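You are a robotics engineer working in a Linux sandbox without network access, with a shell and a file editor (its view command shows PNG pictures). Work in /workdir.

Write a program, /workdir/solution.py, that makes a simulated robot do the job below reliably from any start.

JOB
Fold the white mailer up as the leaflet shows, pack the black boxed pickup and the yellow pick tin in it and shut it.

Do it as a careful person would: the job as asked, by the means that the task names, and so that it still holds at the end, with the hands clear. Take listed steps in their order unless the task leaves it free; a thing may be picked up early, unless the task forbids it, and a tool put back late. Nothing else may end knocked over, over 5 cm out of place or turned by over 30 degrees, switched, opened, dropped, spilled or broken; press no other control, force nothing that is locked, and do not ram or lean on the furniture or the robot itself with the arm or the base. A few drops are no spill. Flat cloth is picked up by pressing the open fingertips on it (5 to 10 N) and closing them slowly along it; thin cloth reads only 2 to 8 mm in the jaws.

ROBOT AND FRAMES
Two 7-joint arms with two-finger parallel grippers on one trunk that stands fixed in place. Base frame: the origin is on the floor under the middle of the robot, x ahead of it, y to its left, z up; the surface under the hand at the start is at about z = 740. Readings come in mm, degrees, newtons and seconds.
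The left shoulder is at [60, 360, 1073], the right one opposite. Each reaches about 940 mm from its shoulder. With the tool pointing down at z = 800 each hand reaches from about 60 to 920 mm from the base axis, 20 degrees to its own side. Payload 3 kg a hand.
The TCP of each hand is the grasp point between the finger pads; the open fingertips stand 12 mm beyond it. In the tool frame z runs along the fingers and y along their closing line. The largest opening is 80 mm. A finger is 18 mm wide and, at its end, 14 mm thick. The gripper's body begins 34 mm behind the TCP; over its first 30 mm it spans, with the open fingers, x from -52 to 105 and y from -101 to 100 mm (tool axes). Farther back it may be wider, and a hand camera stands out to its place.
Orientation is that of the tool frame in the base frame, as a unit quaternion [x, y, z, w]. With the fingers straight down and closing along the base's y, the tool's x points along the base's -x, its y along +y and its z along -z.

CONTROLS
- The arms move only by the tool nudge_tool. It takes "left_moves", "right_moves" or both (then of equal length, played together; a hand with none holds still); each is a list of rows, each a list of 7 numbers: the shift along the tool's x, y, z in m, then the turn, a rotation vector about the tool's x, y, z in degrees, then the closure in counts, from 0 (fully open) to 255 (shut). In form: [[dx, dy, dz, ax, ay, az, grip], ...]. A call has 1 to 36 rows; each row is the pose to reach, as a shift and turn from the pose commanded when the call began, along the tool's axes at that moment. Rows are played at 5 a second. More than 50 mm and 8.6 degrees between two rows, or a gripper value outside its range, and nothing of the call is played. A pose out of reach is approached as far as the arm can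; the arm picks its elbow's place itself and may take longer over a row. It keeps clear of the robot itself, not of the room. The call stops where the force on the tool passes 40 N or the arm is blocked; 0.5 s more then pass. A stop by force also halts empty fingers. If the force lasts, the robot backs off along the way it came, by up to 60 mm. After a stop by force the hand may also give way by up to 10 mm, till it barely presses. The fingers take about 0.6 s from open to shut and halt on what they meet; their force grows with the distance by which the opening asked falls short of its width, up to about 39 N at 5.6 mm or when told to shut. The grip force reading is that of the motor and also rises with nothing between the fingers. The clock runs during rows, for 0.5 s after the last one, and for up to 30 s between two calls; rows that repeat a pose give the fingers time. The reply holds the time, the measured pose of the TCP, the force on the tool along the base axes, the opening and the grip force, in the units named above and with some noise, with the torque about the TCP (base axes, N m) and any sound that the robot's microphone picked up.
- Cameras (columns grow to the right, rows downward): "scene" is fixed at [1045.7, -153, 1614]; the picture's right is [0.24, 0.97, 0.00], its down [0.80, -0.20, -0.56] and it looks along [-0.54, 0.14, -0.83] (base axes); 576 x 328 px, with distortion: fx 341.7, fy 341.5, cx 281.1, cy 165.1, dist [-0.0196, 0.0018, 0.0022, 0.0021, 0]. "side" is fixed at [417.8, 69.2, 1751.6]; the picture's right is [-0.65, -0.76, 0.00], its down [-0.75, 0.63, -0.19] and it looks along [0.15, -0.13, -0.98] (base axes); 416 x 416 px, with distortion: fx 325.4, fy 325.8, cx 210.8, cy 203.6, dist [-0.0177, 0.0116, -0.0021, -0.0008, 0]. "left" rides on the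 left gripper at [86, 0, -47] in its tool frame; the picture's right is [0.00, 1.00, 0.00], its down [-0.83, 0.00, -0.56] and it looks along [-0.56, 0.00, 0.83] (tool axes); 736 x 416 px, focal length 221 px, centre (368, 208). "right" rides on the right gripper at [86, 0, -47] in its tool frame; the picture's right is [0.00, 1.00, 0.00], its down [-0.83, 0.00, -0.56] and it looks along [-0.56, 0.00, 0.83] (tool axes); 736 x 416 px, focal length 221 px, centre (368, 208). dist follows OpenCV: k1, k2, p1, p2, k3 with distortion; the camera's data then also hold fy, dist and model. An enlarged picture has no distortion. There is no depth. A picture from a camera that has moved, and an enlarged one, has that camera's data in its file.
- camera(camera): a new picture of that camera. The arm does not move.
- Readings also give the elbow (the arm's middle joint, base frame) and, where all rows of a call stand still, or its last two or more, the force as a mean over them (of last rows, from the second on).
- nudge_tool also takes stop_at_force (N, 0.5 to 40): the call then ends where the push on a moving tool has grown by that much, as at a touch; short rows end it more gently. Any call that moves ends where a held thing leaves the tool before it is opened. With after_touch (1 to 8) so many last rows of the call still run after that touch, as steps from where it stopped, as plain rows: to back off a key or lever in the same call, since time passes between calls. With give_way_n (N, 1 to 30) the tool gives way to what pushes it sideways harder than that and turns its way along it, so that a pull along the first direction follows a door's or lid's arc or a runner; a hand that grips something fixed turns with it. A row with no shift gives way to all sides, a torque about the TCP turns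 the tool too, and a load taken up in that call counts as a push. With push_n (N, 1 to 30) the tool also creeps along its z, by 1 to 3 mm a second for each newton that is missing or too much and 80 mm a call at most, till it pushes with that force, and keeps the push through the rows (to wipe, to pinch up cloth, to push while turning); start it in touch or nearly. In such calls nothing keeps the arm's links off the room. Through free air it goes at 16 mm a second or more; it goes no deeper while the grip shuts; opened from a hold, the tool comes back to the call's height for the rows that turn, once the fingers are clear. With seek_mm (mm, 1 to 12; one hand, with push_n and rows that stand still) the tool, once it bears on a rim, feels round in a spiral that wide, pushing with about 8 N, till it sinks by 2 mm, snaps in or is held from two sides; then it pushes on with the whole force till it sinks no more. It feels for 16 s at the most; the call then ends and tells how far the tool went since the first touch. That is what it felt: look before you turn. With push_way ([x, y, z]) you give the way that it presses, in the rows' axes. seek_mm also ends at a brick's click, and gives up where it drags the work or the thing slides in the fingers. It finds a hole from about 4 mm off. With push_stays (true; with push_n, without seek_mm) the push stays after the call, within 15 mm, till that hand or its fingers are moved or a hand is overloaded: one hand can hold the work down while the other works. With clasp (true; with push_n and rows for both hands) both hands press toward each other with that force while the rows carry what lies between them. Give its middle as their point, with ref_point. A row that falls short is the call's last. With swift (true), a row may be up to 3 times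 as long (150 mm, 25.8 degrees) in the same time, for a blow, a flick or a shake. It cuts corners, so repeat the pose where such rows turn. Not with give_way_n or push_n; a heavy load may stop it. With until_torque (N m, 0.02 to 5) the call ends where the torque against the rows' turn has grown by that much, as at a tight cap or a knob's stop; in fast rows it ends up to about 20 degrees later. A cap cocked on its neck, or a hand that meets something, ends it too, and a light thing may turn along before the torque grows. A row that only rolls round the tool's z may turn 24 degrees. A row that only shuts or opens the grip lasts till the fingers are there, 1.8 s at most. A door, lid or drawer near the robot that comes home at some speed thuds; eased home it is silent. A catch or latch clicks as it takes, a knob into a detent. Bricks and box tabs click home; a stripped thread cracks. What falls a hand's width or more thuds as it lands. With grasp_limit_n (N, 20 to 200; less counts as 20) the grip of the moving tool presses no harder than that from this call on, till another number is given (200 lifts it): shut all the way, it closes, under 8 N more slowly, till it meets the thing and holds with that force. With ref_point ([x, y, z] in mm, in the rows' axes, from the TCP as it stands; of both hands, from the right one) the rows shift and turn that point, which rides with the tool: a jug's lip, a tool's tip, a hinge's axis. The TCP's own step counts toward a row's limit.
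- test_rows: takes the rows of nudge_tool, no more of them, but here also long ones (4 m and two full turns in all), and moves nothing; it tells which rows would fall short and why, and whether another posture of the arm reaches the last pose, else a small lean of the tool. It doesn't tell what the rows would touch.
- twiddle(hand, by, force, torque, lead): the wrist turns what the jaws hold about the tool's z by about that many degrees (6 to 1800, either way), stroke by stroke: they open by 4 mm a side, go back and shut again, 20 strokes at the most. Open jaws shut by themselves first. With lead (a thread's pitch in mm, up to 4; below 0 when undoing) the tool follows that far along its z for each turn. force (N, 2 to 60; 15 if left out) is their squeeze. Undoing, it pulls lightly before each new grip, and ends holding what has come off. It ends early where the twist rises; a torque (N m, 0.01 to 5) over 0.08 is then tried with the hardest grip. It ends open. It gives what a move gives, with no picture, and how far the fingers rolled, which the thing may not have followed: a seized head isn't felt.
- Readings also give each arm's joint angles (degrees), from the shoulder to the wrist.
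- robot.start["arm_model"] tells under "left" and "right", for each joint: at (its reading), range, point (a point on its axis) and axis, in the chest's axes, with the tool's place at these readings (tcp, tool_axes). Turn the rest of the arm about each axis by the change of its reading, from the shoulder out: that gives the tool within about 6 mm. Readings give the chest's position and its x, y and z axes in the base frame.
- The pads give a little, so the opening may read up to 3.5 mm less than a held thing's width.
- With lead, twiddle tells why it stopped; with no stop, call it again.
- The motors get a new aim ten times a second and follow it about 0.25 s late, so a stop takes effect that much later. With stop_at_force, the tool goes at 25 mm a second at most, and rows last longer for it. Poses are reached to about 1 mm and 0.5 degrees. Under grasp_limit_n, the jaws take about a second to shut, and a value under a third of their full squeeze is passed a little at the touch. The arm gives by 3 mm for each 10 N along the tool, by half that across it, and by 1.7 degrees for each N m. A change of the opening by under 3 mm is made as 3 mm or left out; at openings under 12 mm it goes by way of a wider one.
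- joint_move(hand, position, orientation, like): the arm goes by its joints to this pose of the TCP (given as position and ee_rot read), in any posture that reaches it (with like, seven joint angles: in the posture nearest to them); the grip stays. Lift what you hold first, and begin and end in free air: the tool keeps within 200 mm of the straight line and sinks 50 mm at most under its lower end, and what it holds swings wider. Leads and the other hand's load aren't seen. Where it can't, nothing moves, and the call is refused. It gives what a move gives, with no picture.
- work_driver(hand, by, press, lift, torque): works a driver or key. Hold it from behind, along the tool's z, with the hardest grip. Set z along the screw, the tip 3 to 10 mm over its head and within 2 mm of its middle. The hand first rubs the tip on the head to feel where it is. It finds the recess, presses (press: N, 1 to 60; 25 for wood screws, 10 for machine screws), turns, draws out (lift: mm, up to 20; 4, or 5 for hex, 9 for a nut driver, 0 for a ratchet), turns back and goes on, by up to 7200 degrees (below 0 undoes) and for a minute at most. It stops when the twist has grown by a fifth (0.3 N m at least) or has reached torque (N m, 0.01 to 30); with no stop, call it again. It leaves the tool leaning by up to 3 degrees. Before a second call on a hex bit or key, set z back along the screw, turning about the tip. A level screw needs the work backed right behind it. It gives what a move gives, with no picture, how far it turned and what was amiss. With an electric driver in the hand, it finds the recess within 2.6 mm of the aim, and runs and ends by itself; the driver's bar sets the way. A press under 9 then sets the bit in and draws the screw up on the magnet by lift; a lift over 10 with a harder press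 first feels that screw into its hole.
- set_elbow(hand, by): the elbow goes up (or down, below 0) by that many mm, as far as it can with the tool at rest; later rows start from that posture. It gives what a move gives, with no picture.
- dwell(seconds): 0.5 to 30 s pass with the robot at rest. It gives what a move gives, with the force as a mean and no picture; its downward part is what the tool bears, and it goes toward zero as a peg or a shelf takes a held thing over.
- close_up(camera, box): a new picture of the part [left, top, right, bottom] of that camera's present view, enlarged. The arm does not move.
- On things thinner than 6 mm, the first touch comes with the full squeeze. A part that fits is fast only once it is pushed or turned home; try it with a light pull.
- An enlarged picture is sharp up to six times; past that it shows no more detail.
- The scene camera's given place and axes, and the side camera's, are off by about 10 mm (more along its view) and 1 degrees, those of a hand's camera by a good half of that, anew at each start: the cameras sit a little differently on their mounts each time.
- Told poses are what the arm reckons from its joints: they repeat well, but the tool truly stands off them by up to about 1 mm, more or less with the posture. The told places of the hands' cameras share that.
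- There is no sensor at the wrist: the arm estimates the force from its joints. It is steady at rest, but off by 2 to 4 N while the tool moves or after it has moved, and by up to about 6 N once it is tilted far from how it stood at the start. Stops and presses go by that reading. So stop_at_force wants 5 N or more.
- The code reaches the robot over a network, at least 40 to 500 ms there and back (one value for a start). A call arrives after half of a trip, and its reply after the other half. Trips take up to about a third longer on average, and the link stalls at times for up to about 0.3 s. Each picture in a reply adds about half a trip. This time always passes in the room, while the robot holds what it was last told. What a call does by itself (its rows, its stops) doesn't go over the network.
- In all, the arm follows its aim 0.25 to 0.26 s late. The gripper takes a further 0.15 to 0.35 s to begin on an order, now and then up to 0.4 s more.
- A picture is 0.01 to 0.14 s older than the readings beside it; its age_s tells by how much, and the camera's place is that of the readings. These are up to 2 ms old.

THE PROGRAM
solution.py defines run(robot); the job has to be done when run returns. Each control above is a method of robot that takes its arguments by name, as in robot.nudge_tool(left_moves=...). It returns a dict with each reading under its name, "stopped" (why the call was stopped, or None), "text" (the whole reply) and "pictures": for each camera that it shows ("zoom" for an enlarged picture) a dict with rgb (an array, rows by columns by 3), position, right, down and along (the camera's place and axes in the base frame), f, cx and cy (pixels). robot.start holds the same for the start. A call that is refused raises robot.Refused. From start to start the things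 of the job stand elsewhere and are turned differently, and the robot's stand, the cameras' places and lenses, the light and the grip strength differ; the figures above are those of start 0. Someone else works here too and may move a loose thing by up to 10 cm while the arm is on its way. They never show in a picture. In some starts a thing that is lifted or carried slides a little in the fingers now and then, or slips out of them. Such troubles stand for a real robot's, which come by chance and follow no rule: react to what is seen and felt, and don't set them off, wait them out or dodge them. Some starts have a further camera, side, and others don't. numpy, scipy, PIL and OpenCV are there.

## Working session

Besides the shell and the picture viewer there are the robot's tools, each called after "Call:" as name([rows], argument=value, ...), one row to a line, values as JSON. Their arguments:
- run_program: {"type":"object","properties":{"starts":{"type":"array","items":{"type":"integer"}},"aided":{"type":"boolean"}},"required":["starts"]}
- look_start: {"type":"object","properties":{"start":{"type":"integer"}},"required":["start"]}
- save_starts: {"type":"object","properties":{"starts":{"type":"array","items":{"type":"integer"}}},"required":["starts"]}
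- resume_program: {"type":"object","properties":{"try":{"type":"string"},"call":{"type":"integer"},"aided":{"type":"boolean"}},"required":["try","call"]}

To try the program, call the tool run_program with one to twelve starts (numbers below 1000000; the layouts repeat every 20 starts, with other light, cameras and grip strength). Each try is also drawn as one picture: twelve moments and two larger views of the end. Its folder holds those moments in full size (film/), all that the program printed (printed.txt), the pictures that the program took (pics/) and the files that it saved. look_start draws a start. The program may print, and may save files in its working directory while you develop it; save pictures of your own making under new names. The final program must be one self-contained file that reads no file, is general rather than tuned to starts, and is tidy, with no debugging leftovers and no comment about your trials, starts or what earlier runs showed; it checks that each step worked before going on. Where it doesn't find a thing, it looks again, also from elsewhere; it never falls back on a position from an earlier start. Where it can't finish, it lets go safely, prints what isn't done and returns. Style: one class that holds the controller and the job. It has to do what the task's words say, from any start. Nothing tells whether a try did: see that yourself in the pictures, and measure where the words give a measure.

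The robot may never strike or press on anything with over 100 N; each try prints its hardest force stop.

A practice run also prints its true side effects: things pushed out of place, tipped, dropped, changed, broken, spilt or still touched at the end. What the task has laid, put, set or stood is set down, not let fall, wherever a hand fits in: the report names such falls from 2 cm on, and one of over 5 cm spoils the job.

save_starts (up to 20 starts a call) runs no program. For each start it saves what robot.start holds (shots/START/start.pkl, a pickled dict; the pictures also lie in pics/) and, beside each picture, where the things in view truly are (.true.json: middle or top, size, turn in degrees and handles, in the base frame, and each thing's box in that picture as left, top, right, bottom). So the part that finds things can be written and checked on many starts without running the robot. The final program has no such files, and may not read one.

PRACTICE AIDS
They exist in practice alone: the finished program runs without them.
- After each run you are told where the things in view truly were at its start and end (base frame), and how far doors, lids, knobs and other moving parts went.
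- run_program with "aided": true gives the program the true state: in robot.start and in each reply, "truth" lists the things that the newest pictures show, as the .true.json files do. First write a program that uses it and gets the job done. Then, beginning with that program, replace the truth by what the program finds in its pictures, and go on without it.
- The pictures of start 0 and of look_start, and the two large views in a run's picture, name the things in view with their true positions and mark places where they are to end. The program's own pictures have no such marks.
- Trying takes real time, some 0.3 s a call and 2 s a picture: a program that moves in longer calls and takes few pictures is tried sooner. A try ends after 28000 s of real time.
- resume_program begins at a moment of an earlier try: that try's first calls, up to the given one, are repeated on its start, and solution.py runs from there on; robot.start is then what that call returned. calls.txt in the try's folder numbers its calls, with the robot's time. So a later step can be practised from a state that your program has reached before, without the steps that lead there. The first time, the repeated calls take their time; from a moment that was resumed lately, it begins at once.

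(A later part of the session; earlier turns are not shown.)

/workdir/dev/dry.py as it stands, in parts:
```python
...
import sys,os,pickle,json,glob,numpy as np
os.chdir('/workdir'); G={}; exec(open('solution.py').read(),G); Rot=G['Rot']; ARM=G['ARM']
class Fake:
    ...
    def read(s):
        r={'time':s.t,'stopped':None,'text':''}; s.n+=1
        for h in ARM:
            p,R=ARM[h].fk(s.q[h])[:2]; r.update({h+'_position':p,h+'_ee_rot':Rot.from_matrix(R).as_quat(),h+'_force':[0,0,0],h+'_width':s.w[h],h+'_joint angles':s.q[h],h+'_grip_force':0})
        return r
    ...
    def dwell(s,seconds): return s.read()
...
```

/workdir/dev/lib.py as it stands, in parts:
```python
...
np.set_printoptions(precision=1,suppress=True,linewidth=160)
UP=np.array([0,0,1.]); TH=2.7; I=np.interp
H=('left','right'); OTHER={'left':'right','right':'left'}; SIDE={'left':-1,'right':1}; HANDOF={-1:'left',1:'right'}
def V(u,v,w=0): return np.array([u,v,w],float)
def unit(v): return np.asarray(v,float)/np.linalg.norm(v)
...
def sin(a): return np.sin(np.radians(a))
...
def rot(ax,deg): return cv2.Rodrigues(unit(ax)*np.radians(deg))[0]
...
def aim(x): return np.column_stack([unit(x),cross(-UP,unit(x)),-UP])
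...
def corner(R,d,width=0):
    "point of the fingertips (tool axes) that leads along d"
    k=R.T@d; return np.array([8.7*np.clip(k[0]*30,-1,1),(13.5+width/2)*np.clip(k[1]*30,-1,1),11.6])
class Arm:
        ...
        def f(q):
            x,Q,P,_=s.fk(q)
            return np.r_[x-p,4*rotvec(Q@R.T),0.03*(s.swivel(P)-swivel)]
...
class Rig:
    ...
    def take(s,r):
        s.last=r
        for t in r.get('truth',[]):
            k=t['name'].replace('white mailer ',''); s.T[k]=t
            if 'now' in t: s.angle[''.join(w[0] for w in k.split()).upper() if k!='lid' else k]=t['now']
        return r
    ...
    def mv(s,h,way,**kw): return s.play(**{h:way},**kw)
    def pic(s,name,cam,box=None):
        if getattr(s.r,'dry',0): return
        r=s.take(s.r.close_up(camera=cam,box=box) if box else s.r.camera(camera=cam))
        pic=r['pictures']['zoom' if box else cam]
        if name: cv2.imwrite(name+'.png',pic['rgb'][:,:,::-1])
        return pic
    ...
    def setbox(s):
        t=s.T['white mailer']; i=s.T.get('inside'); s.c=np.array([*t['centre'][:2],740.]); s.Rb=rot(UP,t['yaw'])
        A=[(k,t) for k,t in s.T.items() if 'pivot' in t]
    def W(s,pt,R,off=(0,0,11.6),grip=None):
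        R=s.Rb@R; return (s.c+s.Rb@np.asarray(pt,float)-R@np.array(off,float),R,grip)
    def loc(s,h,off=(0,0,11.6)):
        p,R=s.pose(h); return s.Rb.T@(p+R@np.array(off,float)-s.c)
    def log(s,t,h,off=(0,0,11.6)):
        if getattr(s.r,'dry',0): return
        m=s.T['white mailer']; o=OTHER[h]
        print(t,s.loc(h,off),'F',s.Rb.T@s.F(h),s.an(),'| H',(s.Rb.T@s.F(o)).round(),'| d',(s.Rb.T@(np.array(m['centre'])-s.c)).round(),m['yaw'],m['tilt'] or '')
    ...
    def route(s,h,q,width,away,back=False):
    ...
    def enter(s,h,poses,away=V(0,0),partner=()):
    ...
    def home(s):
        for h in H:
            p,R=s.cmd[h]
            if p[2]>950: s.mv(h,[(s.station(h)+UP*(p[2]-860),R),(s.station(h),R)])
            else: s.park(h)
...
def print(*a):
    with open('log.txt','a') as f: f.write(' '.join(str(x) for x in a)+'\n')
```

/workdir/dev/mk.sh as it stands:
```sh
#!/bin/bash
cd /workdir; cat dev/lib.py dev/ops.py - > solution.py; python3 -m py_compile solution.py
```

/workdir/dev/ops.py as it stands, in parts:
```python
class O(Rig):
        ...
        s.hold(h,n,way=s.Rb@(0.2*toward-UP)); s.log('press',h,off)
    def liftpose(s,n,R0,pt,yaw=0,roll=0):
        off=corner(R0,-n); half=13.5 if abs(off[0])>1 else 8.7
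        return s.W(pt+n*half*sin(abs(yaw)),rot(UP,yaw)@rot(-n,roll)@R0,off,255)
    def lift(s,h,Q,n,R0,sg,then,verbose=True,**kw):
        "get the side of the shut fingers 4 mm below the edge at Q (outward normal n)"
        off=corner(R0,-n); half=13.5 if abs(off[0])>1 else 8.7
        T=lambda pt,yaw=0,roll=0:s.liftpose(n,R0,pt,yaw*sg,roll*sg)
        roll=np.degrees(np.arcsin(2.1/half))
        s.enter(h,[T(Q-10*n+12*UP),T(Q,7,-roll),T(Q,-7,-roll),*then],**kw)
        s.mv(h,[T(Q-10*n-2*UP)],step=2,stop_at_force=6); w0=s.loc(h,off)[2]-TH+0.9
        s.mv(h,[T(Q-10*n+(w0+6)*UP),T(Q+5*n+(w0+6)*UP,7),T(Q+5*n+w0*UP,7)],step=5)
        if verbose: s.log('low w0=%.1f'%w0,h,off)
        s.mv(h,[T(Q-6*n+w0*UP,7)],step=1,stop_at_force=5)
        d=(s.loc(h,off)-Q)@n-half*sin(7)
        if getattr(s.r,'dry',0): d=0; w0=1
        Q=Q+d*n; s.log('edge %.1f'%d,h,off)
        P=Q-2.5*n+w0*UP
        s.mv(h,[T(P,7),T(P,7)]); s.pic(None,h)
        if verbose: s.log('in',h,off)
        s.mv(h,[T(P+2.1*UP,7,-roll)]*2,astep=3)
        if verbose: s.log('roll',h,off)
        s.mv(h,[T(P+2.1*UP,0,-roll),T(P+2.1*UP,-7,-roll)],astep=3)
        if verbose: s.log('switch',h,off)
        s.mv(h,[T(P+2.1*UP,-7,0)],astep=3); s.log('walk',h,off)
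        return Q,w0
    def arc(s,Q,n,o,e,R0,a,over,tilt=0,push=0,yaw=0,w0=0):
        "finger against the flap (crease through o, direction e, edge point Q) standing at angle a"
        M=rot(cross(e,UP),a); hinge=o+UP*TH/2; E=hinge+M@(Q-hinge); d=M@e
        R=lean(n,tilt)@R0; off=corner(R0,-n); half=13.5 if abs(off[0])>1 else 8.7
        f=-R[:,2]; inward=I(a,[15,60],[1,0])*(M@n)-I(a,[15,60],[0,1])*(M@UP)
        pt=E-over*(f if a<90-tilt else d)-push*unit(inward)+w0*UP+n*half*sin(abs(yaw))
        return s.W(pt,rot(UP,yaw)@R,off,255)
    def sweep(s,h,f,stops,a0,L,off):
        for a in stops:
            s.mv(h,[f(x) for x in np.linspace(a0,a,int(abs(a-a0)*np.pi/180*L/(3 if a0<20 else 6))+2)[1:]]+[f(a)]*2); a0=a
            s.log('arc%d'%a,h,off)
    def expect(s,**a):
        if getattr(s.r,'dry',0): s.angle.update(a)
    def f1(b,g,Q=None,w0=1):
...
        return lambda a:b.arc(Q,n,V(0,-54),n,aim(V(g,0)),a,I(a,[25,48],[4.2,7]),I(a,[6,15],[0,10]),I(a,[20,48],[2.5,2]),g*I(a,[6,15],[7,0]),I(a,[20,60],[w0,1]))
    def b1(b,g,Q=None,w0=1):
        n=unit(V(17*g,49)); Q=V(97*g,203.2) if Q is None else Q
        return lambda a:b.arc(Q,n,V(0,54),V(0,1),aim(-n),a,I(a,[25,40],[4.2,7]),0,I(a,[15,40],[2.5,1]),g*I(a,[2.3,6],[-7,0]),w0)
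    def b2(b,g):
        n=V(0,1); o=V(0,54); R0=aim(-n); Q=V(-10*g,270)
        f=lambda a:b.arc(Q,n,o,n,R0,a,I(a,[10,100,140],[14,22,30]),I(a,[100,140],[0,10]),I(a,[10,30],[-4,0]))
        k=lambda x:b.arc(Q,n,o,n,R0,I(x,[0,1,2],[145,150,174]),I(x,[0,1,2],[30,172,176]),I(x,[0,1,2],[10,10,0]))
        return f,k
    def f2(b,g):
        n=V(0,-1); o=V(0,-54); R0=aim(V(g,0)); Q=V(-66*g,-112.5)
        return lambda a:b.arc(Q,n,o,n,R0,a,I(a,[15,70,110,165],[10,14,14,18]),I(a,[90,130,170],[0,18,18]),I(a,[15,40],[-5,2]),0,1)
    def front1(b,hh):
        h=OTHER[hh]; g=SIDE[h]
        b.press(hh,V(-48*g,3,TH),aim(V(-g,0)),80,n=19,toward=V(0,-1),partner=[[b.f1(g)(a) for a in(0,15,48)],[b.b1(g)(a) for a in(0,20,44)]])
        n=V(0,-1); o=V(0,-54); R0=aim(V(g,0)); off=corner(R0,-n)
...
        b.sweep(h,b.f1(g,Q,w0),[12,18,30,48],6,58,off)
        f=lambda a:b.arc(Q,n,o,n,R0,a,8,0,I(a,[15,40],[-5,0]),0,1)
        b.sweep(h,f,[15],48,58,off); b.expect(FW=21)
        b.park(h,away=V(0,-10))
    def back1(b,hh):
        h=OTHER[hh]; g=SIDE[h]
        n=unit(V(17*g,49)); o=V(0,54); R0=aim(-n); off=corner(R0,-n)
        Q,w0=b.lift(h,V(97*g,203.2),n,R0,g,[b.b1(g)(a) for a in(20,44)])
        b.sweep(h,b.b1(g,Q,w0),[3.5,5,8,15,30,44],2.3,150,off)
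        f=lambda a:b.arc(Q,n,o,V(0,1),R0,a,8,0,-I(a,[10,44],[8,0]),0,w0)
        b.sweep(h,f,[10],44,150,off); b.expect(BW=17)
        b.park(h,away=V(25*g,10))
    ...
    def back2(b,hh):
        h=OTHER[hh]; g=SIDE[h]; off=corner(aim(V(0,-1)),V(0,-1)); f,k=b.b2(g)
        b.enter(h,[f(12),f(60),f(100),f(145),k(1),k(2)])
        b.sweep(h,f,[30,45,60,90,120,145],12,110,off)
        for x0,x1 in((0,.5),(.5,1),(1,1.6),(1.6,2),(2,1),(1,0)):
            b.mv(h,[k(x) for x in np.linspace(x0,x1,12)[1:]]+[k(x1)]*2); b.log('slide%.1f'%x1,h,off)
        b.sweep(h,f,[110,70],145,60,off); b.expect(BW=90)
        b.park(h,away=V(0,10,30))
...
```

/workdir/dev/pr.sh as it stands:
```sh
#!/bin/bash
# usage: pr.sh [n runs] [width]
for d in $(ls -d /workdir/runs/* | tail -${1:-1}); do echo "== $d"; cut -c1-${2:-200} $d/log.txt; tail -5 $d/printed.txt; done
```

Call:
run_program(starts=[8], aided=true)

```text
start 8: the program crashed; ended at 165 s after 71 calls; force stops 1, the hardest at 44 N; side effects: mailer front is still touched; mailer left inner is still touched; picture: runs/046_start8/film.png
truly, at the start (base frame, mm): white mailer middle [393.0, -78.0, 741.0], turned -94.0 degrees; black boxed pickup middle [467.0, 215.0, 749.0], turned 5.0 degrees; white mailer inside top [397.0, -78.0, 743.0], turned -94.0 degrees; yellow pick tin middle [498.0, -447.0, 748.0], turned -68.0 degrees; white mailer left back ear middle [482.0, 25.0, 741.0], turned to 0.0 degrees (shut 90.0, open 0.0); white mailer left inner wall middle [405.0, 105.0, 741.0], turned to 0.0 degrees (shut 90.0, open 0.0); white mailer right inner wall middle [380.0, -261.0, 741.0], turned to 0.0 degrees (shut 90.0, open 0.0); white mailer left wall top middle [403.0, 73.0, 741.0],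 turned to 0.0 degrees (shut 90.0, open 0.0); white mailer right back ear middle [467.0, -192.0, 741.0], turned to 0.0 degrees (shut 90.0, open 0.0); white mailer left lid wing middle [565.0, 9.0, 741.0], turned to 0.0 degrees (shut 90.0, open 0.0); white mailer left outer wall middle [401.0, 40.0, 741.0], turned to -0.0 degrees (shut 90.0, open 0.0); white mailer right wall top middle [382.0, -229.0, 741.0], turned to 0.0 degrees (shut 90.0, open 0.0); white mailer right lid wing middle [552.0, -188.0, 741.0], turned to 0.0 degrees (shut 90.0, open 0.0); white mailer right outer wall middle [385.0, -196.0, 741.0], turned to -0.0 degrees (shut 90.0, open 0.0); white mailer left front ear middle [318.0, 36.0, 741.0], turned to -0.0 degrees (shut 90.0, open 0.0); white mailer back wall middle [476.0, -84.0, 741.0], turned to -0.0 degrees (shut 90.0, open 0.0)
truly, at the end (base frame, mm): white mailer middle [405.0, -79.0, 742.0], turned -93.0 degrees; black boxed pickup middle [467.0, 215.0, 749.0], turned 5.0 degrees; white mailer inside top [409.0, -80.0, 743.0], turned -93.0 degrees; yellow pick tin middle [498.0, -447.0, 748.0], turned -68.0 degrees; white mailer left inner wall middle [415.0, 103.0, 741.0], turned to 0.2 degrees (shut 90.0, open 0.0); white mailer left front ear middle [375.0, 30.0, 765.0], turned to -20.4 degrees (shut 90.0, open 0.0); white mailer left wall top middle [413.0, 71.0, 742.0], turned to -0.2 degrees (shut 90.0, open 0.0); white mailer front wall middle [375.0, -78.0, 759.0], turned to 144.4 degrees (shut 90.0, open 0.0); white mailer left outer wall middle [411.0, 38.0, 742.0], turned to 0.0 degrees (shut 90.0, open 0.0); white mailer left back ear middle [493.0, 25.0, 742.0], turned to 0.3 degrees (shut 90.0, open 0.0); white mailer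 back wall middle [489.0, -84.0, 742.0], turned to 0.0 degrees (shut 90.0, open 0.0); white mailer right front ear middle [363.0, -184.0, 765.0], turned to -20.4 degrees (shut 90.0, open 0.0); white mailer right outer wall middle [399.0, -197.0, 742.0], turned to 0.0 degrees (shut 90.0, open 0.0); white mailer left lid wing middle [576.0, 10.0, 742.0], turned to 0.2 degrees (shut 90.0, open 0.0); white mailer right back ear middle [481.0, -192.0, 742.0], turned to 0.0 degrees (shut 90.0, open 0.0); white mailer lid middle [570.0, -88.0, 742.0], turned to -0.0 degrees (shut 90.0, open 0.0)
truly, parts that move: white mailer left back ear turns from 90 (shut) to 0 (open) degrees: 0 at the start, 0 to 0.3 on the way, 0.3 at the end; white mailer left inner wall turns from 90 (shut) to 0 (open) degrees: 0 at the start, 0 to 0.2 on the way, 0.2 at the end; white mailer right inner wall turns from 90 (shut) to 0 (open) degrees: 0 at the start, 0 to 0 on the way, -0 at the end; white mailer left wall top turns from 90 (shut) to 0 (open) degrees: 0 at the start, -0.3 to 0 on the way, -0.2 at the end; white mailer right back ear turns from 90 (shut) to 0 (open) degrees: 0 at the start, 0 to 0 on the way, 0 at the end; white mailer left lid wing turns from 90 (shut) to 0 (open) degrees: 0 at the start, 0 to 0.2 on the way, 0.2 at the end; white mailer left outer wall turns from 90 (shut) to 0 (open) degrees: -0 at the start, -0 to 0.1 on the way, 0 at the end; white mailer right wall top turns from 90 (shut) to 0 (open) degrees: 0 at the start, 0 to 0 on the way, -0 at the end
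Traceback (most recent call last):
  File "solution.py", line 377, in run
    for f in(b.front1,b.back1,b.side_hold,b.back2,b.front2): print('#',f.__name__); f(hh)
                                                                                    ~^^^^
  File "solution.py", line 372, in front2
    b.sweep(h,f,[35,48,60,90,120,150,165,174],15,58,off)
    ~~~~~~~^^^^^^^^^^^^^^^^^^^^^^^^^^^^^^^^^^^^^^^^^^^^^
  File "solution.py", line 323, in sweep
    s.mv(h,[f(x) for x in np.linspace(a0,a,int(abs(a-a0)*np.pi/180*L/(3 if a0<20 else 6))+2)[1:]]+[f(a)]*2); a0=a
    ~~~~^^^^^^^^^^^^^^^^^^^^^^^^^^^^^^^^^^^^^^^^^^^^^^^^^^^^^^^^^^^^^^^^^^^^^^^^^^^^^^^^^^^^^^^^^^^^^^^^^^^
  File "solution.py", line 205, in mv
    def mv(s,h,way,**kw): return s.play(**{h:way},**kw)
                                 ~~~~~~^^^^^^^^^^^^^^^^
  File "solution.py", line 201, in play
    if not kw.get('stop_at_force'): raise RuntimeError('stop')
                                    ^^^^^^^^^^^^^^^^^^^^^^^^^^
RuntimeError: stop
```

```bash
cd /workdir && sh dev/pr.sh 1 170
```

```text
== /workdir/runs/046_start8
# front1
enter left mark 44 slack 46 sw 22
enter right mark 31 slack 14 sw 24
  jm dev 60 low 810 [ -3.  11.   0. 141.  -0.  28.  -2.] [-73.  32.  67. 137. -49.  40. -55.]
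# back1
enter right mark 44 slack 40 sw 26
# side_hold
enter left mark 58 slack 31 sw 24
# back2
enter right mark 45 slack 20 sw 22
# front2
enter right mark 45 slack 29 sw 17
STOP stopped in row 3 (right hand): the force on the tool passed its limit at 44 N (the readings are from after the
                                 ~~~~~~^^^^^^^^^^^^^^^^
  File "solution.py", line 201, in play
    if not kw.get('stop_at_force'): raise RuntimeError('stop')
                                    ^^^^^^^^^^^^^^^^^^^^^^^^^^
RuntimeError: stop
```

```bash
cd /workdir && sed -i "s/getattr(s.r,'dry',0)/DRY/g" dev/lib.py dev/ops.py && sed -i "s/^UP=np.array/DRY=False; UP=np.array/" dev/lib.py && sed -i "s/G); Rot=G/G); G['DRY']=True; Rot=G/" dev/dry.py && sh dev/mk.sh <<'EOF'
def run(robot):
    b=O(robot); b.setbox(); b.home(); hh='left'
    for f in(b.front1,b.back1,b.side_hold,b.back2,b.front2): print('#',f.__name__); f(hh)
EOF
cat > dev/pr.sh <<'E'
#!/bin/bash
# usage: pr.sh [n runs] [width]
for d in $(ls -d /workdir/runs/* | tail -${1:-1}); do echo "== $d"; cut -c1-${2:-200} $d/log.txt; done
E
```

```text
(no output)
```

Call:
run_program(starts=[8], aided=true)

```text
start 8: the program crashed; ended at 28 s after 13 calls; force stops 0; side effects: mailer is still touched; mailer front is still touched; mailer back is still touched; picture: runs/047_start8/film.png
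truly, at the start (base frame, mm): white mailer middle [393.0, -78.0, 741.0], turned -94.0 degrees; black boxed pickup middle [467.0, 215.0, 749.0], turned 5.0 degrees; white mailer inside top [397.0, -78.0, 743.0], turned -94.0 degrees; yellow pick tin middle [498.0, -447.0, 748.0], turned -68.0 degrees; white mailer left back ear middle [482.0, 25.0, 741.0], turned to 0.0 degrees (shut 90.0, open 0.0); white mailer left inner wall middle [405.0, 105.0, 741.0], turned to 0.0 degrees (shut 90.0, open 0.0); white mailer right inner wall middle [380.0, -261.0, 741.0], turned to 0.0 degrees (shut 90.0, open 0.0); white mailer left wall top middle [403.0, 73.0, 741.0], turned to 0.0 degrees (shut 90.0, open 0.0); white mailer right back ear middle [467.0, -192.0, 741.0], turned to 0.0 degrees (shut 90.0, open 0.0); white mailer left lid wing middle [565.0, 9.0, 741.0], turned to 0.0 degrees (shut 90.0, open 0.0); white mailer left outer wall middle [401.0, 40.0, 741.0], turned to -0.0 degrees (shut 90.0, open 0.0); white mailer right wall top middle [382.0, -229.0, 741.0], turned to 0.0 degrees (shut 90.0, open 0.0); white mailer right lid wing middle [552.0, -188.0, 741.0], turned to 0.0 degrees (shut 90.0, open 0.0); white mailer right outer wall middle [385.0, -196.0, 741.0], turned to -0.0 degrees (shut 90.0, open 0.0); white mailer left front ear middle [318.0, 36.0, 741.0], turned to -0.0 degrees (shut 90.0, open 0.0); white mailer back wall middle [476.0, -84.0, 741.0], turned to -0.0 degrees (shut 90.0, open 0.0)
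truly, at the end (base frame, mm): white mailer middle [393.0, -78.0, 741.0], turned -94.0 degrees; black boxed pickup middle [467.0, 215.0, 749.0], turned 5.0 degrees; white mailer inside top [397.0, -79.0, 743.0], turned -94.0 degrees; yellow pick tin middle [498.0, -447.0, 748.0], turned -68.0 degrees; white mailer front wall middle [310.0, -73.0, 741.0], turned to -0.0 degrees (shut 90.0, open 0.0); white mailer left outer wall middle [401.0, 39.0, 742.0], turned to 0.0 degrees (shut 90.0, open 0.0); white mailer right front ear middle [304.0, -182.0, 742.0], turned to 0.0 degrees (shut 90.0, open 0.0); white mailer back wall middle [477.0, -84.0, 741.0], turned to 0.0 degrees (shut 90.0, open 0.0); white mailer left back ear middle [482.0, 25.0, 742.0], turned to 0.0 degrees (shut 90.0, open 0.0); white mailer left wall top middle [403.0, 72.0, 742.0], turned to -0.0 degrees (shut 90.0, open 0.0); white mailer left front ear middle [318.0, 35.0, 742.0], turned to 0.0 degrees (shut 90.0, open 0.0); white mailer left inner wall middle [405.0, 104.0, 742.0], turned to -0.0 degrees (shut 90.0, open 0.0); white mailer right outer wall middle [386.0, -196.0, 742.0], turned to 0.0 degrees (shut 90.0, open 0.0); white mailer right wall top middle [384.0, -229.0, 742.0], turned to -0.0 degrees (shut 90.0, open 0.0); white mailer lid middle [558.0, -89.0, 741.0], turned to -0.0 degrees (shut 90.0, open 0.0); white mailer left lid wing middle [565.0, 10.0, 742.0], turned to 0.0 degrees (shut 90.0, open 0.0)
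truly, parts that move: white mailer left back ear turns from 90 (shut) to 0 (open) degrees: 0 at the start, 0 to 0 on the way, 0 at the end; white mailer left inner wall turns from 90 (shut) to 0 (open) degrees: 0 at the start, 0 to 0 on the way, -0 at the end; white mailer right inner wall turns from 90 (shut) to 0 (open) degrees: 0 at the start, 0 to 0 on the way, 0 at the end; white mailer left wall top turns from 90 (shut) to 0 (open) degrees: 0 at the start, 0 to 0 on the way, -0 at the end; white mailer right back ear turns from 90 (shut) to 0 (open) degrees: 0 at the start, 0 to 0 on the way, 0 at the end; white mailer left lid wing turns from 90 (shut) to 0 (open) degrees: 0 at the start, 0 to 0 on the way, 0 at the end; white mailer left outer wall turns from 90 (shut) to 0 (open) degrees: -0 at the start, -0 to -0 on the way, 0 at the end; white mailer right wall top turns from 90 (shut) to 0 (open) degrees: 0 at the start, 0 to 0 on the way, -0 at the end
Traceback (most recent call last):
  File "solution.py", line 377, in run
    for f in(b.front1,b.back1,b.side_hold,b.back2,b.front2): print('#',f.__name__); f(hh)
                                                                                    ~^^^^
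  File "solution.py", line 345, in front1
    Q,w0=b.lift(h,V(48*g,-112.5),n,R0,-g,[b.f1(g)(a) for a in(15,48)])
         ~~~~~~^^^^^^^^^^^^^^^^^^^^^^^^^^^^^^^^^^^^^^^^^^^^^^^^^^^^^^^
  File "solution.py", line 307, in lift
    if verbose: s.log('in',h,off)
                ~~~~~^^^^^^^^^^^^
  File "solution.py", line 227, in log
    print(t,s.loc(h,off),'F',s.Rb.T@s.F(h),s.an(),'| H',(s.Rb.T@s.F(o)).round(),'| d',(s.Rb.T@(np.array(m['centre'])-s.c)).round(),m['yaw'],m['tilt'] or '')
            ~~~~~^^^^^^^
  File "solution.py", line 223, in loc
    p,R=s.pose(h); return s.Rb.T@(p+R@np.array(off,float)-s.c)
        ~~~~~~^^^
  File "solution.py", line 166, in pose
    def pose(s,h): return np.array(s.last[h+'_position'],float),Rot.from_quat(s.last[h+'_ee_rot']).as_matrix()
                                   ~~~~~~^^^^^^^^^^^^^^^
KeyError: 'right_position'
```

```bash
cd /workdir && sh dev/pr.sh 1 170
```

```text
== /workdir/runs/047_start8
# front1
enter left mark 44 slack 46 sw 22
press [-48.    2.8   3.6] F [-4.1 -2.2 19.5]  | H [-0. -1.  1.] | d [0. 0. 1.] -94.0 
enter right mark 31 slack 14 sw 24
  jm dev 59 low 810 [ -3.  11.   0. 141.  -0.  28.  -2.] [-73.  32.  67. 137. -49.  40. -55.]
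low w0=1.8 [  48.3 -118.2    1.7] F [-0.7 -0.1  0.6]  | H [-3.  0. 19.] | d [0. 0. 1.] -94.0 
edge 0.2 [  48.6 -113.7    2. ] F [-0.2 -0.7  1.6]  | H [-3. -0. 19.] | d [0. 0. 1.] -94.0 
```

```bash
cd /workdir && sed -i "s/        s.last=r$/        s.last={**getattr(s,'last',{}),**r}/" dev/lib.py && sh dev/mk.sh <<'EOF'
def run(robot):
    b=O(robot); b.setbox(); b.home(); hh='left'
    for f in(b.front1,b.back1,b.side_hold,b.back2,b.front2): print('#',f.__name__); f(hh)
EOF
head -c 1500 runs/047_start8/calls.txt; ls runs/047_start8/pics
```

```text
1 2.2 s nudge_tool
2 3.8 s nudge_tool
3 6.8 s joint_move
4 9.8 s nudge_tool
5 11.7 s nudge_tool
6 12.9 s nudge_tool
7 16.0 s joint_move
8 20.0 s nudge_tool
9 22.0 s nudge_tool
10 24.0 s nudge_tool
11 26.5 s nudge_tool
12 27.5 s nudge_tool
13 27.6 s camera
000_left.json
000_left.png
000_right.json
000_right.png
000_scene.json
000_scene.png
000_side.json
000_side.png
017_right.json
017_right.png
```

Call:
run_program(starts=[8], aided=true)

```text
start 8: the program crashed; ended at 166 s after 73 calls; force stops 1, the hardest at 40 N; side effects: mailer front is still touched; mailer left inner is still touched; picture: runs/048_start8/film.png
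truly, at the start (base frame, mm): white mailer middle [393.0, -78.0, 741.0], turned -94.0 degrees; black boxed pickup middle [467.0, 215.0, 749.0], turned 5.0 degrees; white mailer inside top [397.0, -78.0, 743.0], turned -94.0 degrees; yellow pick tin middle [498.0, -447.0, 748.0], turned -68.0 degrees; white mailer left back ear middle [482.0, 25.0, 741.0], turned to 0.0 degrees (shut 90.0, open 0.0); white mailer left inner wall middle [405.0, 105.0, 741.0], turned to 0.0 degrees (shut 90.0, open 0.0); white mailer right inner wall middle [380.0, -261.0, 741.0], turned to 0.0 degrees (shut 90.0, open 0.0); white mailer left wall top middle [403.0, 73.0, 741.0], turned to 0.0 degrees (shut 90.0, open 0.0); white mailer right back ear middle [467.0, -192.0, 741.0], turned to 0.0 degrees (shut 90.0, open 0.0); white mailer left lid wing middle [565.0, 9.0, 741.0], turned to 0.0 degrees (shut 90.0, open 0.0); white mailer left outer wall middle [401.0, 40.0, 741.0], turned to -0.0 degrees (shut 90.0, open 0.0); white mailer right wall top middle [382.0, -229.0, 741.0], turned to 0.0 degrees (shut 90.0, open 0.0); white mailer right lid wing middle [552.0, -188.0, 741.0], turned to 0.0 degrees (shut 90.0, open 0.0); white mailer right outer wall middle [385.0, -196.0, 741.0], turned to -0.0 degrees (shut 90.0, open 0.0); white mailer left front ear middle [318.0, 36.0, 741.0], turned to -0.0 degrees (shut 90.0, open 0.0); white mailer back wall middle [476.0, -84.0, 741.0], turned to -0.0 degrees (shut 90.0, open 0.0)
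truly, at the end (base frame, mm): white mailer middle [404.0, -80.0, 741.0], turned -94.0 degrees; black boxed pickup middle [467.0, 215.0, 749.0], turned 5.0 degrees; white mailer inside top [408.0, -80.0, 743.0], turned -94.0 degrees; yellow pick tin middle [498.0, -447.0, 748.0], turned -68.0 degrees; white mailer left inner wall middle [416.0, 103.0, 741.0], turned to 0.2 degrees (shut 90.0, open 0.0); white mailer left front ear middle [375.0, 29.0, 765.0], turned to -20.8 degrees (shut 90.0, open 0.0); white mailer left wall top middle [414.0, 71.0, 741.0], turned to -0.2 degrees (shut 90.0, open 0.0); white mailer front wall middle [374.0, -78.0, 758.0], turned to 144.8 degrees (shut 90.0, open 0.0); white mailer left outer wall middle [412.0, 38.0, 742.0], turned to -0.0 degrees (shut 90.0, open 0.0); white mailer left back ear middle [493.0, 23.0, 742.0], turned to 0.7 degrees (shut 90.0, open 0.0); white mailer back wall middle [487.0, -86.0, 741.0], turned to 0.0 degrees (shut 90.0, open 0.0); white mailer right front ear middle [360.0, -184.0, 765.0], turned to -20.8 degrees (shut 90.0, open 0.0); white mailer right outer wall middle [395.0, -198.0, 741.0], turned to 0.0 degrees (shut 90.0, open 0.0); white mailer left lid wing middle [576.0, 7.0, 742.0], turned to 0.5 degrees (shut 90.0, open 0.0); white mailer right back ear middle [478.0, -194.0, 741.0], turned to 0.0 degrees (shut 90.0, open 0.0); white mailer lid middle [569.0, -91.0, 741.0], turned to -0.0 degrees (shut 90.0, open 0.0)
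truly, parts that move: white mailer left back ear turns from 90 (shut) to 0 (open) degrees: 0 at the start, 0 to 0.7 on the way, 0.7 at the end; white mailer left inner wall turns from 90 (shut) to 0 (open) degrees: 0 at the start, 0 to 0.2 on the way, 0.2 at the end; white mailer right inner wall turns from 90 (shut) to 0 (open) degrees: 0 at the start, 0 to 0 on the way, -0 at the end; white mailer left wall top turns from 90 (shut) to 0 (open) degrees: 0 at the start, -0.2 to 0 on the way, -0.2 at the end; white mailer right back ear turns from 90 (shut) to 0 (open) degrees: 0 at the start, 0 to 0 on the way, 0 at the end; white mailer left lid wing turns from 90 (shut) to 0 (open) degrees: 0 at the start, 0 to 0.5 on the way, 0.5 at the end; white mailer left outer wall turns from 90 (shut) to 0 (open) degrees: -0 at the start, -0 to 0.2 on the way, -0 at the end; white mailer right wall top turns from 90 (shut) to 0 (open) degrees: 0 at the start, 0 to 0 on the way, -0 at the end
Traceback (most recent call last):
  File "solution.py", line 377, in run
    for f in(b.front1,b.back1,b.side_hold,b.back2,b.front2): print('#',f.__name__); f(hh)
                                                                                    ~^^^^
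  File "solution.py", line 372, in front2
    b.sweep(h,f,[35,48,60,90,120,150,165,174],15,58,off)
    ~~~~~~~^^^^^^^^^^^^^^^^^^^^^^^^^^^^^^^^^^^^^^^^^^^^^
  File "solution.py", line 323, in sweep
    s.mv(h,[f(x) for x in np.linspace(a0,a,int(abs(a-a0)*np.pi/180*L/(3 if a0<20 else 6))+2)[1:]]+[f(a)]*2); a0=a
    ~~~~^^^^^^^^^^^^^^^^^^^^^^^^^^^^^^^^^^^^^^^^^^^^^^^^^^^^^^^^^^^^^^^^^^^^^^^^^^^^^^^^^^^^^^^^^^^^^^^^^^^
  File "solution.py", line 205, in mv
    def mv(s,h,way,**kw): return s.play(**{h:way},**kw)
                                 ~~~~~~^^^^^^^^^^^^^^^^
  File "solution.py", line 201, in play
    if not kw.get('stop_at_force'): raise RuntimeError('stop')
                                    ^^^^^^^^^^^^^^^^^^^^^^^^^^
RuntimeError: stop
```

```bash
cd /workdir && sh dev/pr.sh 1 170
```

```text
== /workdir/runs/048_start8
# front1
enter left mark 44 slack 46 sw 22
press [-47.7   3.2   3.7] F [-3.8  0.4 19.2]  | H [-0. -1.  2.] | d [0. 0. 1.] -94.0 
enter right mark 31 slack 14 sw 24
  jm dev 60 low 810 [ -3.  11.   0. 141.  -0.  28.  -2.] [-73.  32.  67. 137. -49.  40. -55.]
low w0=1.8 [  47.7 -118.6    1.9] F [-0.3  0.1  0.2]  | H [-4.  1. 19.] | d [0. 0. 1.] -94.0 
edge 0.8 [  47.9 -114.4    2. ] F [0.3 0.6 1.1]  | H [-4.  1. 19.] | d [0. 0. 1.] -94.0 
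in [  47.9 -113.7    1.8] F [-0.2 -5.1  4.3]  | H [-3.  1. 19.] | d [0. 0. 1.] -94.0 
roll [  48.2 -113.7    2.9] F [ 0.5 -3.1  0.4] FW=2.8 | H [-3.  1. 19.] | d [1. 0. 1.] -94.0 
switch [  48.5 -113.2    3. ] F [ 2.3 -4.1 -0.4] FW=2.8 | H [-3.  1. 18.] | d [1. 0. 1.] -94.0 
walk [  49.  -112.9    3.6] F [ 0.2 -1.1  0. ] FW=4.7 | H [-2.  1. 19.] | d [1. 0. 1.] -93.0 
arc12 [  49.1 -110.5    8.5] F [ 2.  -4.5 -0.1] FW=9.4 | H [-2.  1. 19.] | d [1. 0. 1.] -93.0 
arc18 [  49.2 -109.5   13.8] F [ 0.1 -5.7 -0.9] FW=15 | H [-2.  2. 19.] | d [1. 1. 1.] -93.0 
arc30 [  49.2 -104.9   25.6] F [ 1.3 -6.3  0.5] FW=27 | H [-2.  2. 19.] | d [1. 1. 1.] -93.0 
arc48 [ 49.  -94.4  39.7] F [ 1.3 -8.7  4.9] FW=44 | H [-1.  2. 18.] | d [1. 1. 1.] -93.0 
arc15 [  48.8 -116.5    9. ] F [ 0.5 -0.7  1.2] FW=19 | H [-2.  2. 19.] | d [1. 1. 1.] -93.0 
# back1
enter right mark 44 slack 40 sw 26
low w0=1.4 [ 98.5 209.4   1.1] F [ 0.8 -1.1  1. ] FW=19 | H [-3.  0. 19.] | d [1. 1. 1.] -93.0 
edge 1.0 [ 98.1 205.6   1.5] F [ 2.1 -0.6  0.7] FW=19 | H [-4. -1. 20.] | d [1. 0. 1.] -93.0 
in [ 97.5 205.3   1.3] F [3.7 3.5 1.3] FW=19 | H [-4. -1. 20.] | d [1. 0. 1.] -93.0 
roll [ 97.7 205.    4. ] F [3.1 4.7 1.5] BW=1.0 FW=19 RLW=-2.7 lid=1.5 | H [-4. -1. 20.] | d [1. 0. 1.] -94.0 
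switch [ 97.9 204.8   3.7] F [2.1 3.2 0.5] BW=0.6 FW=19 RLW=-1.1 lid=1.2 | H [-4. -1. 20.] | d [1. 0. 1.] -94.0 
walk [ 97.9 204.4   3.6] F [ 1.7  4.3 -0.1] FW=19 RLW=4.0 lid=0.9 | H [-4. -2. 21.] | d [ 1. -1.  1.] -94.0 
arc3 [ 97.9 204.1   5.8] F [ 0.5  2.3 -0.1] BW=0.9 FW=19 RLW=4.1 lid=1.2 | H [-4. -2. 21.] | d [ 1. -1.  1.] -94.0 
arc5 [ 95.4 201.9   9.7] F [-0.9 -0.9  0.9] FW=19 RLW=0.9 | H [-4. -1. 21.] | d [ 1. -1.  1.] -94.0 
arc8 [ 95.3 200.5  17.7] F [-1.  -0.4  1.4] FW=19 RLW=0.9 | H [-4. -1. 20.] | d [ 1. -1.  1.] -94.0 
arc15 [ 95.8 197.1  35.3] F [-0.8  0.3  1.2] FW=19 RLW=0.9 | H [-4. -1. 20.] | d [ 1. -1.  1.] -94.0 
arc30 [ 96.7 183.3  71.5] F [0.2 1.1 0.2] FW=19 RLW=0.9 | H [-4. -1. 20.] | d [ 1. -1.  1.] -94.0 
arc44 [ 97.5 162.2  99.3] F [ 0.5 -0.2  0.8] FW=19 RLW=0.9 | H [-4. -1. 20.] | d [ 1. -1.  1.] -94.0 
arc10 [ 99.1 209.   20.1] F [-0.7 -0.1  0.2] FW=19 RLW=0.9 | H [-5. -1. 21.] | d [ 1. -1.  1.] -94.0 
# side_hold
enter left mark 58 slack 31 sw 24
press [-188.3   -0.4    3.5] F [-5.6 -3.  21.2] FW=19 RLW=0.9 | H [-1.  0. -0.] | d [ 1. -1.  2.] -94.0 
# back2
enter right mark 45 slack 20 sw 22
arc30 [-10.5 242.1  92.2] F [-0.6 -0.7  1.2] FW=19 RLW=0.9 | H [-6. -3. 21.] | d [ 1. -1.  2.] -94.0 
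arc45 [-10.2 208.  136.3] F [0.4 0.3 0.3] FW=19 RLW=0.9 | H [-6. -3. 21.] | d [ 1. -1.  2.] -94.0 
arc60 [-10.2 163.7 169.1] F [-0.4  0.2  0.1] FW=19 RLW=0.9 | H [-5. -3. 21.] | d [ 1. -1.  2.] -94.0 
arc90 [-10.5  55.7 196.2] F [ 0.3 -1.4  2.2] FW=19 RLW=0.9 | H [-5. -3. 21.] | d [ 1. -1.  2.] -94.0 
arc120 [-10.8 -39.  167.1] F [-0.2 -1.6  0.5] FW=19 RLW=0.9 | H [-5. -3. 21.] | d [ 1. -1.  2.] -94.0 
arc145 [-10.2 -97.2 109.1] F [-1.3 -0.4  0.5] FW=19 RLW=0.9 | H [-5. -3. 20.] | d [ 1. -1.  2.] -94.0 
slide0.5 [-10.  -41.7  63.9] F [0.6 0.7 0.2] FW=19 RLW=0.9 | H [-6. -3. 21.] | d [ 1. -1.  2.] -94.0 
slide1.0 [-10.5  17.1  24.7] F [-0.5 -1.   0.7] FW=19 RLW=0.9 | H [-5. -3. 21.] | d [ 1. -1.  2.] -94.0 
slide1.6 [-10.6  14.7  13.6] F [ 0.9 -0.   0.4] FW=19 RLW=0.9 | H [-5. -3. 21.] | d [ 1. -1.  2.] -94.0 
slide2.0 [-10.3  15.    6.7] F [0.5 1.6 1.4] FW=19 RLW=0.9 | H [-5. -3. 21.] | d [ 1. -1.  2.] -94.0 
slide1.0 [-10.3  16.8  24.1] F [-0.2  0.1 -0.3] FW=19 RLW=0.9 | H [-6. -3. 22.] | d [ 1. -1.  2.] -94.0 
slide0.0 [-10.1 -97.1 108.5] F [-1.   0.3  0.3] FW=19 RLW=0.9 | H [-5. -3. 20.] | d [ 1. -1.  2.] -94.0 
arc110 [-10.   -9.6 182.7] F [-0.1 -0.5  0.1] FW=19 RLW=0.9 | H [-5. -3. 21.] | d [ 1. -1.  2.] -94.0 
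arc70 [-10.1 129.6 184.6] F [ 0.   0.8 -0.2] FW=19 RLW=0.9 | H [-5. -3. 21.] | d [ 1. -1.  2.] -94.0 
# front2
enter right mark 45 slack 29 sw 17
arc35 [ -65.6 -104.1   23.6] F [ 1.2 -6.2  2.2] FW=31 RLW=0.9 | H [-5. -1. 20.] | d [1. 1. 2.] -93.0 
arc48 [-65.5 -94.9  33.8] F [ 2.  -8.4  3.9] FW=44 RLW=0.9 | H [-4.  0. 20.] | d [1. 2. 2.] -93.0 
arc60 [-65.7 -84.9  42. ] F [ 3.2 -8.4  7.5] FW=56 RLW=0.9 | H [-4.  0. 20.] | d [1. 3. 2.] -93.0 
arc90 [-66.9 -53.9  47.7] F [-1.9 -4.3  3.4] FW=91 LBE=0.7 LLW=0.5 RLW=0.9 | H [-4.  0. 21.] | d [1. 3. 2.] -93.0 
arc120 [-67.  -31.3  41.6] F [ 0.  -1.6  5.4] FW=120 LBE=0.7 LLW=0.5 RLW=0.9 | H [-4.  0. 20.] | d [1. 3. 1.] -93.0 
arc150 [-66.9 -17.9  29. ] F [ 2.  -6.1 16.8] FW=142 LBE=0.7 LFE=-8.8 LLW=0.5 RFE=-8.8 RLW=0.9 | H [-4.  0. 20.] | d [1. 3. 1.] -93.0 
arc165 [-67.2 -14.7  24.5] F [ 5.7 -5.6 33.4] FW=148 LBE=0.7 LFE=-23 LLW=0.5 RFE=-23 RLW=0.9 | H [-4.  1. 20.] | d [1. 3. 1.] -93.0 
STOP stopped in row 2 (right hand): the force on the tool passed its limit at 40 N (the readings are from after the
```

```bash
cd /workdir
python3 - <<'E'
s=open('dev/ops.py').read()
a=s.index("    def liftpose"); b=s.index("    def arc(")
s=s[:a]+'''    def liftpose(s,n,R0,pt,yaw=0,roll=0):
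        off=corner(R0,-n); half=13.5 if abs(off[0])>1 else 8.7
        return s.W(pt+n*half*sin(abs(yaw))+UP*half*sin(abs(roll)),rot(UP,yaw)@rot(-n,roll)@R0,off,255)
    def lift(s,h,Q,n,R0,sg,then,cycles=3,push=3,verbose=True,**kw):
        "walk the edge at Q (outward normal n) up the side of the shut fingers"
        off=corner(R0,-n); half=13.5 if abs(off[0])>1 else 8.7
        T=lambda pt,yaw=0,roll=0:s.liftpose(n,R0,pt,yaw*sg,roll*sg)
        roll=np.degrees(np.arcsin(2.1/half))
        s.enter(h,[T(Q-10*n+12*UP),T(Q,7,-roll),T(Q,-7,-roll),*then],**kw)
        s.mv(h,[T(Q-10*n-2*UP)],step=2,stop_at_force=6); w0=s.loc(h,off)[2]-TH+0.9
        s.mv(h,[T(Q-10*n+(w0+6)*UP),T(Q+5*n+(w0+6)*UP,7),T(Q+5*n+w0*UP,7)],step=5)
        s.mv(h,[T(Q-6*n+w0*UP,7)],step=1,stop_at_force=5)
        d=(s.loc(h,off)-Q)@n-half*sin(7)
        if DRY: d=0; w0=1
        Q=Q+d*n; s.log('w0 %.1f edge %.1f'%(w0,d),h,off)
        P=Q-push*n+w0*UP
        s.mv(h,[T(P,7),T(P,7)]); s.pic(None,h)
        for i in range(cycles):
            s.mv(h,[T(P,0),T(P,7)][i==0:]+[T(P,7,-roll)]*2+[T(P,0,-roll),T(P,-7,-roll),T(P,-7,-roll),T(P,-7,0),T(P,-7,0)],astep=3.6); s.log('walk',h,off)
        return Q,w0
'''+s[b:]
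a=s.index("    def f1(b"); b=s.index("    def b2(b")
s=s[:a]+'''    def f1(b,g,Q=None,w0=1):
        n=V(0,-1); Q=V(48*g,-112.5) if Q is None else Q
        return lambda a:b.arc(Q,n,V(0,-54),n,aim(V(g,0)),a,I(a,[10,48],[10,8]),I(a,[10,30],[0,12]),I(a,[20,48],[3,3]),g*I(a,[10,20],[7,0]),I(a,[20,60],[w0,1]))
    def b1(b,g,Q=None,w0=1):
        n=unit(V(17*g,49)); Q=V(95*g,203.9) if Q is None else Q
        return lambda a:b.arc(Q,n,V(0,54),V(0,1),aim(-n),a,11,0,I(a,[15,40],[3,1]),g*I(a,[4,8],[-7,7]),w0)
'''+s[b:]
s=s.replace("b.sweep(h,b.f1(g,Q,w0),[12,18,30,48],6,58,off)","b.sweep(h,b.f1(g,Q,w0),[18,30,48],10,58,off)")
s=s.replace("V(97*g,203.2)","V(95*g,203.9)").replace("[3.5,5,8,15,30,44],2.3,150","[5,8,15,30,44],4,150")
s=s.replace("a,8,0,-I(a,[10,44],[8,0]),0,w0)","a,11,0,-I(a,[10,44],[8,0]),0,w0)")
s=s.replace("I(x,[0,1,2],[145,150,174])","I(x,[0,1,2],[145,130,138])")
s=s.replace("for x0,x1 in((0,.5),(.5,1),(1,1.6),(1.6,2),(2,1),(1,0)):","for x0,x1 in((0,.5),(.5,1),(1,2),(2,1),(1,0)):")
s=s.replace("""        b.sweep(h,f,[35,48,60,90,120,150,165,174],15,58,off)
        b.sweep(h,f,[120,70],174,58,off); b.expect(FW=90)
""","""        b.sweep(h,f,[48,90,130,50],15,58,off)
        b.sweep(h,f,[130,50],50,58,off)
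        b.sweep(h,f,[130],50,58,off); b.r.dwell(seconds=15); b.sweep(h,f,[50],130,58,off)
        b.sweep(h,f,[140,50,146,50],50,58,off); b.expect(FW=75)
""")
s=s.replace("I(a,[15,70,110,165],[10,14,14,18]),I(a,[90,130,170],[0,18,18])","I(a,[15,70,110,165],[12,11,12,14]),I(a,[20,45,90,130,170],[0,12,0,18,18])")
open('dev/ops.py','w').write(s)
E
sh dev/mk.sh <<'EOF'
def run(robot):
    b=O(robot); b.setbox(); b.home(); hh='left'
    for f in(b.front1,b.back1,b.side_hold,b.back2,b.front2): print('#',f.__name__); f(hh)
EOF
N=999 python3 dev/dry.py 8
```

```text
8 t=220 calls=75 
   # front1 
   enter left mark 46 slack 46 sw 22 
   enter right mark 32 slack 15 sw 24 
     jm dev 60 low 810 [ -3.  11.   1. 141.  -0.  28.  -2.] [-73.  32.  67. 137. -49.  40. -55.] 
   TIGHT hands 13 forearm 73 joints -8 ('right', array([  49.6, -124. ,   12.6])) 
   # back1 
   enter right mark 44 slack 40 sw 26 
   ROUTE right 1 [100.5 217.5  28.9] 
   # side_hold 
   enter left mark 58 slack 31 sw 24 
   # back2 
   enter right mark 45 slack 20 sw 22 
   # front2 
   enter right mark 45 slack 29 sw 17 
   ROUTE right 8 [ -66.  -129.2   17.1] 
   TIGHT hands 39 forearm 98 joints 1 ('right', array([ -66. , -129.2,   17.1])) 
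   POSTURE [ 23.  27.  26. 147. -52.  15.  12.] [ 13.  30.  35. 145. -61.  19.  18.] 
   TIGHT hands 38 forearm 105 joints -15 ('right', array([288.8, 170.6, 120. ])) 18
```

Call:
run_program(starts=[8], aided=true)

```text
start 8: the program crashed; ended at 28 s after 14 calls; force stops 1, the hardest at 40 N; side effects: none; picture: runs/049_start8/film.png
truly, at the start (base frame, mm): white mailer middle [393.0, -78.0, 741.0], turned -94.0 degrees; black boxed pickup middle [467.0, 215.0, 749.0], turned 5.0 degrees; white mailer inside top [397.0, -78.0, 743.0], turned -94.0 degrees; yellow pick tin middle [498.0, -447.0, 748.0], turned -68.0 degrees; white mailer left back ear middle [482.0, 25.0, 741.0], turned to 0.0 degrees (shut 90.0, open 0.0); white mailer left inner wall middle [405.0, 105.0, 741.0], turned to 0.0 degrees (shut 90.0, open 0.0); white mailer right inner wall middle [380.0, -261.0, 741.0], turned to 0.0 degrees (shut 90.0, open 0.0); white mailer left wall top middle [403.0, 73.0, 741.0], turned to 0.0 degrees (shut 90.0, open 0.0); white mailer right back ear middle [467.0, -192.0, 741.0], turned to 0.0 degrees (shut 90.0, open 0.0); white mailer left lid wing middle [565.0, 9.0, 741.0], turned to 0.0 degrees (shut 90.0, open 0.0); white mailer left outer wall middle [401.0, 40.0, 741.0], turned to -0.0 degrees (shut 90.0, open 0.0); white mailer right wall top middle [382.0, -229.0, 741.0], turned to 0.0 degrees (shut 90.0, open 0.0); white mailer right lid wing middle [552.0, -188.0, 741.0], turned to 0.0 degrees (shut 90.0, open 0.0); white mailer right outer wall middle [385.0, -196.0, 741.0], turned to -0.0 degrees (shut 90.0, open 0.0); white mailer left front ear middle [318.0, 36.0, 741.0], turned to -0.0 degrees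 (shut 90.0, open 0.0); white mailer back wall middle [476.0, -84.0, 741.0], turned to -0.0 degrees (shut 90.0, open 0.0)
truly, at the end (base frame, mm): white mailer middle [395.0, -79.0, 742.0], turned -93.0 degrees; black boxed pickup middle [467.0, 215.0, 749.0], turned 5.0 degrees; white mailer inside top [399.0, -79.0, 743.0], turned -93.0 degrees; yellow pick tin middle [498.0, -447.0, 748.0], turned -68.0 degrees; white mailer front wall middle [312.0, -74.0, 742.0], turned to 0.3 degrees (shut 90.0, open 0.0); white mailer left outer wall middle [401.0, 39.0, 742.0], turned to 0.0 degrees (shut 90.0, open 0.0); white mailer right front ear middle [308.0, -183.0, 742.0], turned to 0.0 degrees (shut 90.0, open 0.0); white mailer back wall middle [479.0, -83.0, 741.0], turned to 0.0 degrees (shut 90.0, open 0.0); white mailer left back ear middle [483.0, 26.0, 742.0], turned to 0.0 degrees (shut 90.0, open 0.0); white mailer left wall top middle [403.0, 72.0, 742.0], turned to -0.0 degrees (shut 90.0, open 0.0); white mailer left front ear middle [319.0, 34.0, 742.0], turned to 0.0 degrees (shut 90.0, open 0.0); white mailer left inner wall middle [404.0, 104.0, 742.0], turned to -0.0 degrees (shut 90.0, open 0.0); white mailer right outer wall middle [389.0, -196.0, 742.0], turned to 0.0 degrees (shut 90.0, open 0.0); white mailer right wall top middle [388.0, -229.0, 742.0], turned to -0.0 degrees (shut 90.0, open 0.0); white mailer lid middle [560.0, -87.0, 741.0], turned to 0.0 degrees (shut 90.0, open 0.0); white mailer left lid wing middle [566.0, 12.0, 742.0], turned to 0.0 degrees (shut 90.0, open 0.0)
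truly, parts that move: white mailer left back ear turns from 90 (shut) to 0 (open) degrees: 0 at the start, 0 to 0 on the way, 0 at the end; white mailer left inner wall turns from 90 (shut) to 0 (open) degrees: 0 at the start, 0 to 0 on the way, -0 at the end; white mailer right inner wall turns from 90 (shut) to 0 (open) degrees: 0 at the start, 0 to 0 on the way, 0 at the end; white mailer left wall top turns from 90 (shut) to 0 (open) degrees: 0 at the start, 0 to 0 on the way, -0 at the end; white mailer right back ear turns from 90 (shut) to 0 (open) degrees: 0 at the start, 0 to 0 on the way, 0 at the end; white mailer left lid wing turns from 90 (shut) to 0 (open) degrees: 0 at the start, 0 to 0 on the way, 0 at the end; white mailer left outer wall turns from 90 (shut) to 0 (open) degrees: -0 at the start, -0 to -0 on the way, 0 at the end; white mailer right wall top turns from 90 (shut) to 0 (open) degrees: 0 at the start, 0 to 0 on the way, -0 at the end
Traceback (most recent call last):
  File "solution.py", line 374, in run
    for f in(b.front1,b.back1,b.side_hold,b.back2,b.front2): print('#',f.__name__); f(hh)
                                                                                    ~^^^^
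  File "solution.py", line 340, in front1
    Q,w0=b.lift(h,V(48*g,-112.5),n,R0,-g,[b.f1(g)(a) for a in(15,48)])
         ~~~~~~^^^^^^^^^^^^^^^^^^^^^^^^^^^^^^^^^^^^^^^^^^^^^^^^^^^^^^^
  File "solution.py", line 307, in lift
    s.mv(h,[T(P,0),T(P,7)][i==0:]+[T(P,7,-roll)]*2+[T(P,0,-roll),T(P,-7,-roll),T(P,-7,-roll),T(P,-7,0),T(P,-7,0)],astep=3.6); s.log('walk',h,off)
    ~~~~^^^^^^^^^^^^^^^^^^^^^^^^^^^^^^^^^^^^^^^^^^^^^^^^^^^^^^^^^^^^^^^^^^^^^^^^^^^^^^^^^^^^^^^^^^^^^^^^^^^^^^^^^^^^^^^^^^^^
  File "solution.py", line 205, in mv
    def mv(s,h,way,**kw): return s.play(**{h:way},**kw)
                                 ~~~~~~^^^^^^^^^^^^^^^^
  File "solution.py", line 201, in play
    if not kw.get('stop_at_force'): raise RuntimeError('stop')
                                    ^^^^^^^^^^^^^^^^^^^^^^^^^^
RuntimeError: stop
```

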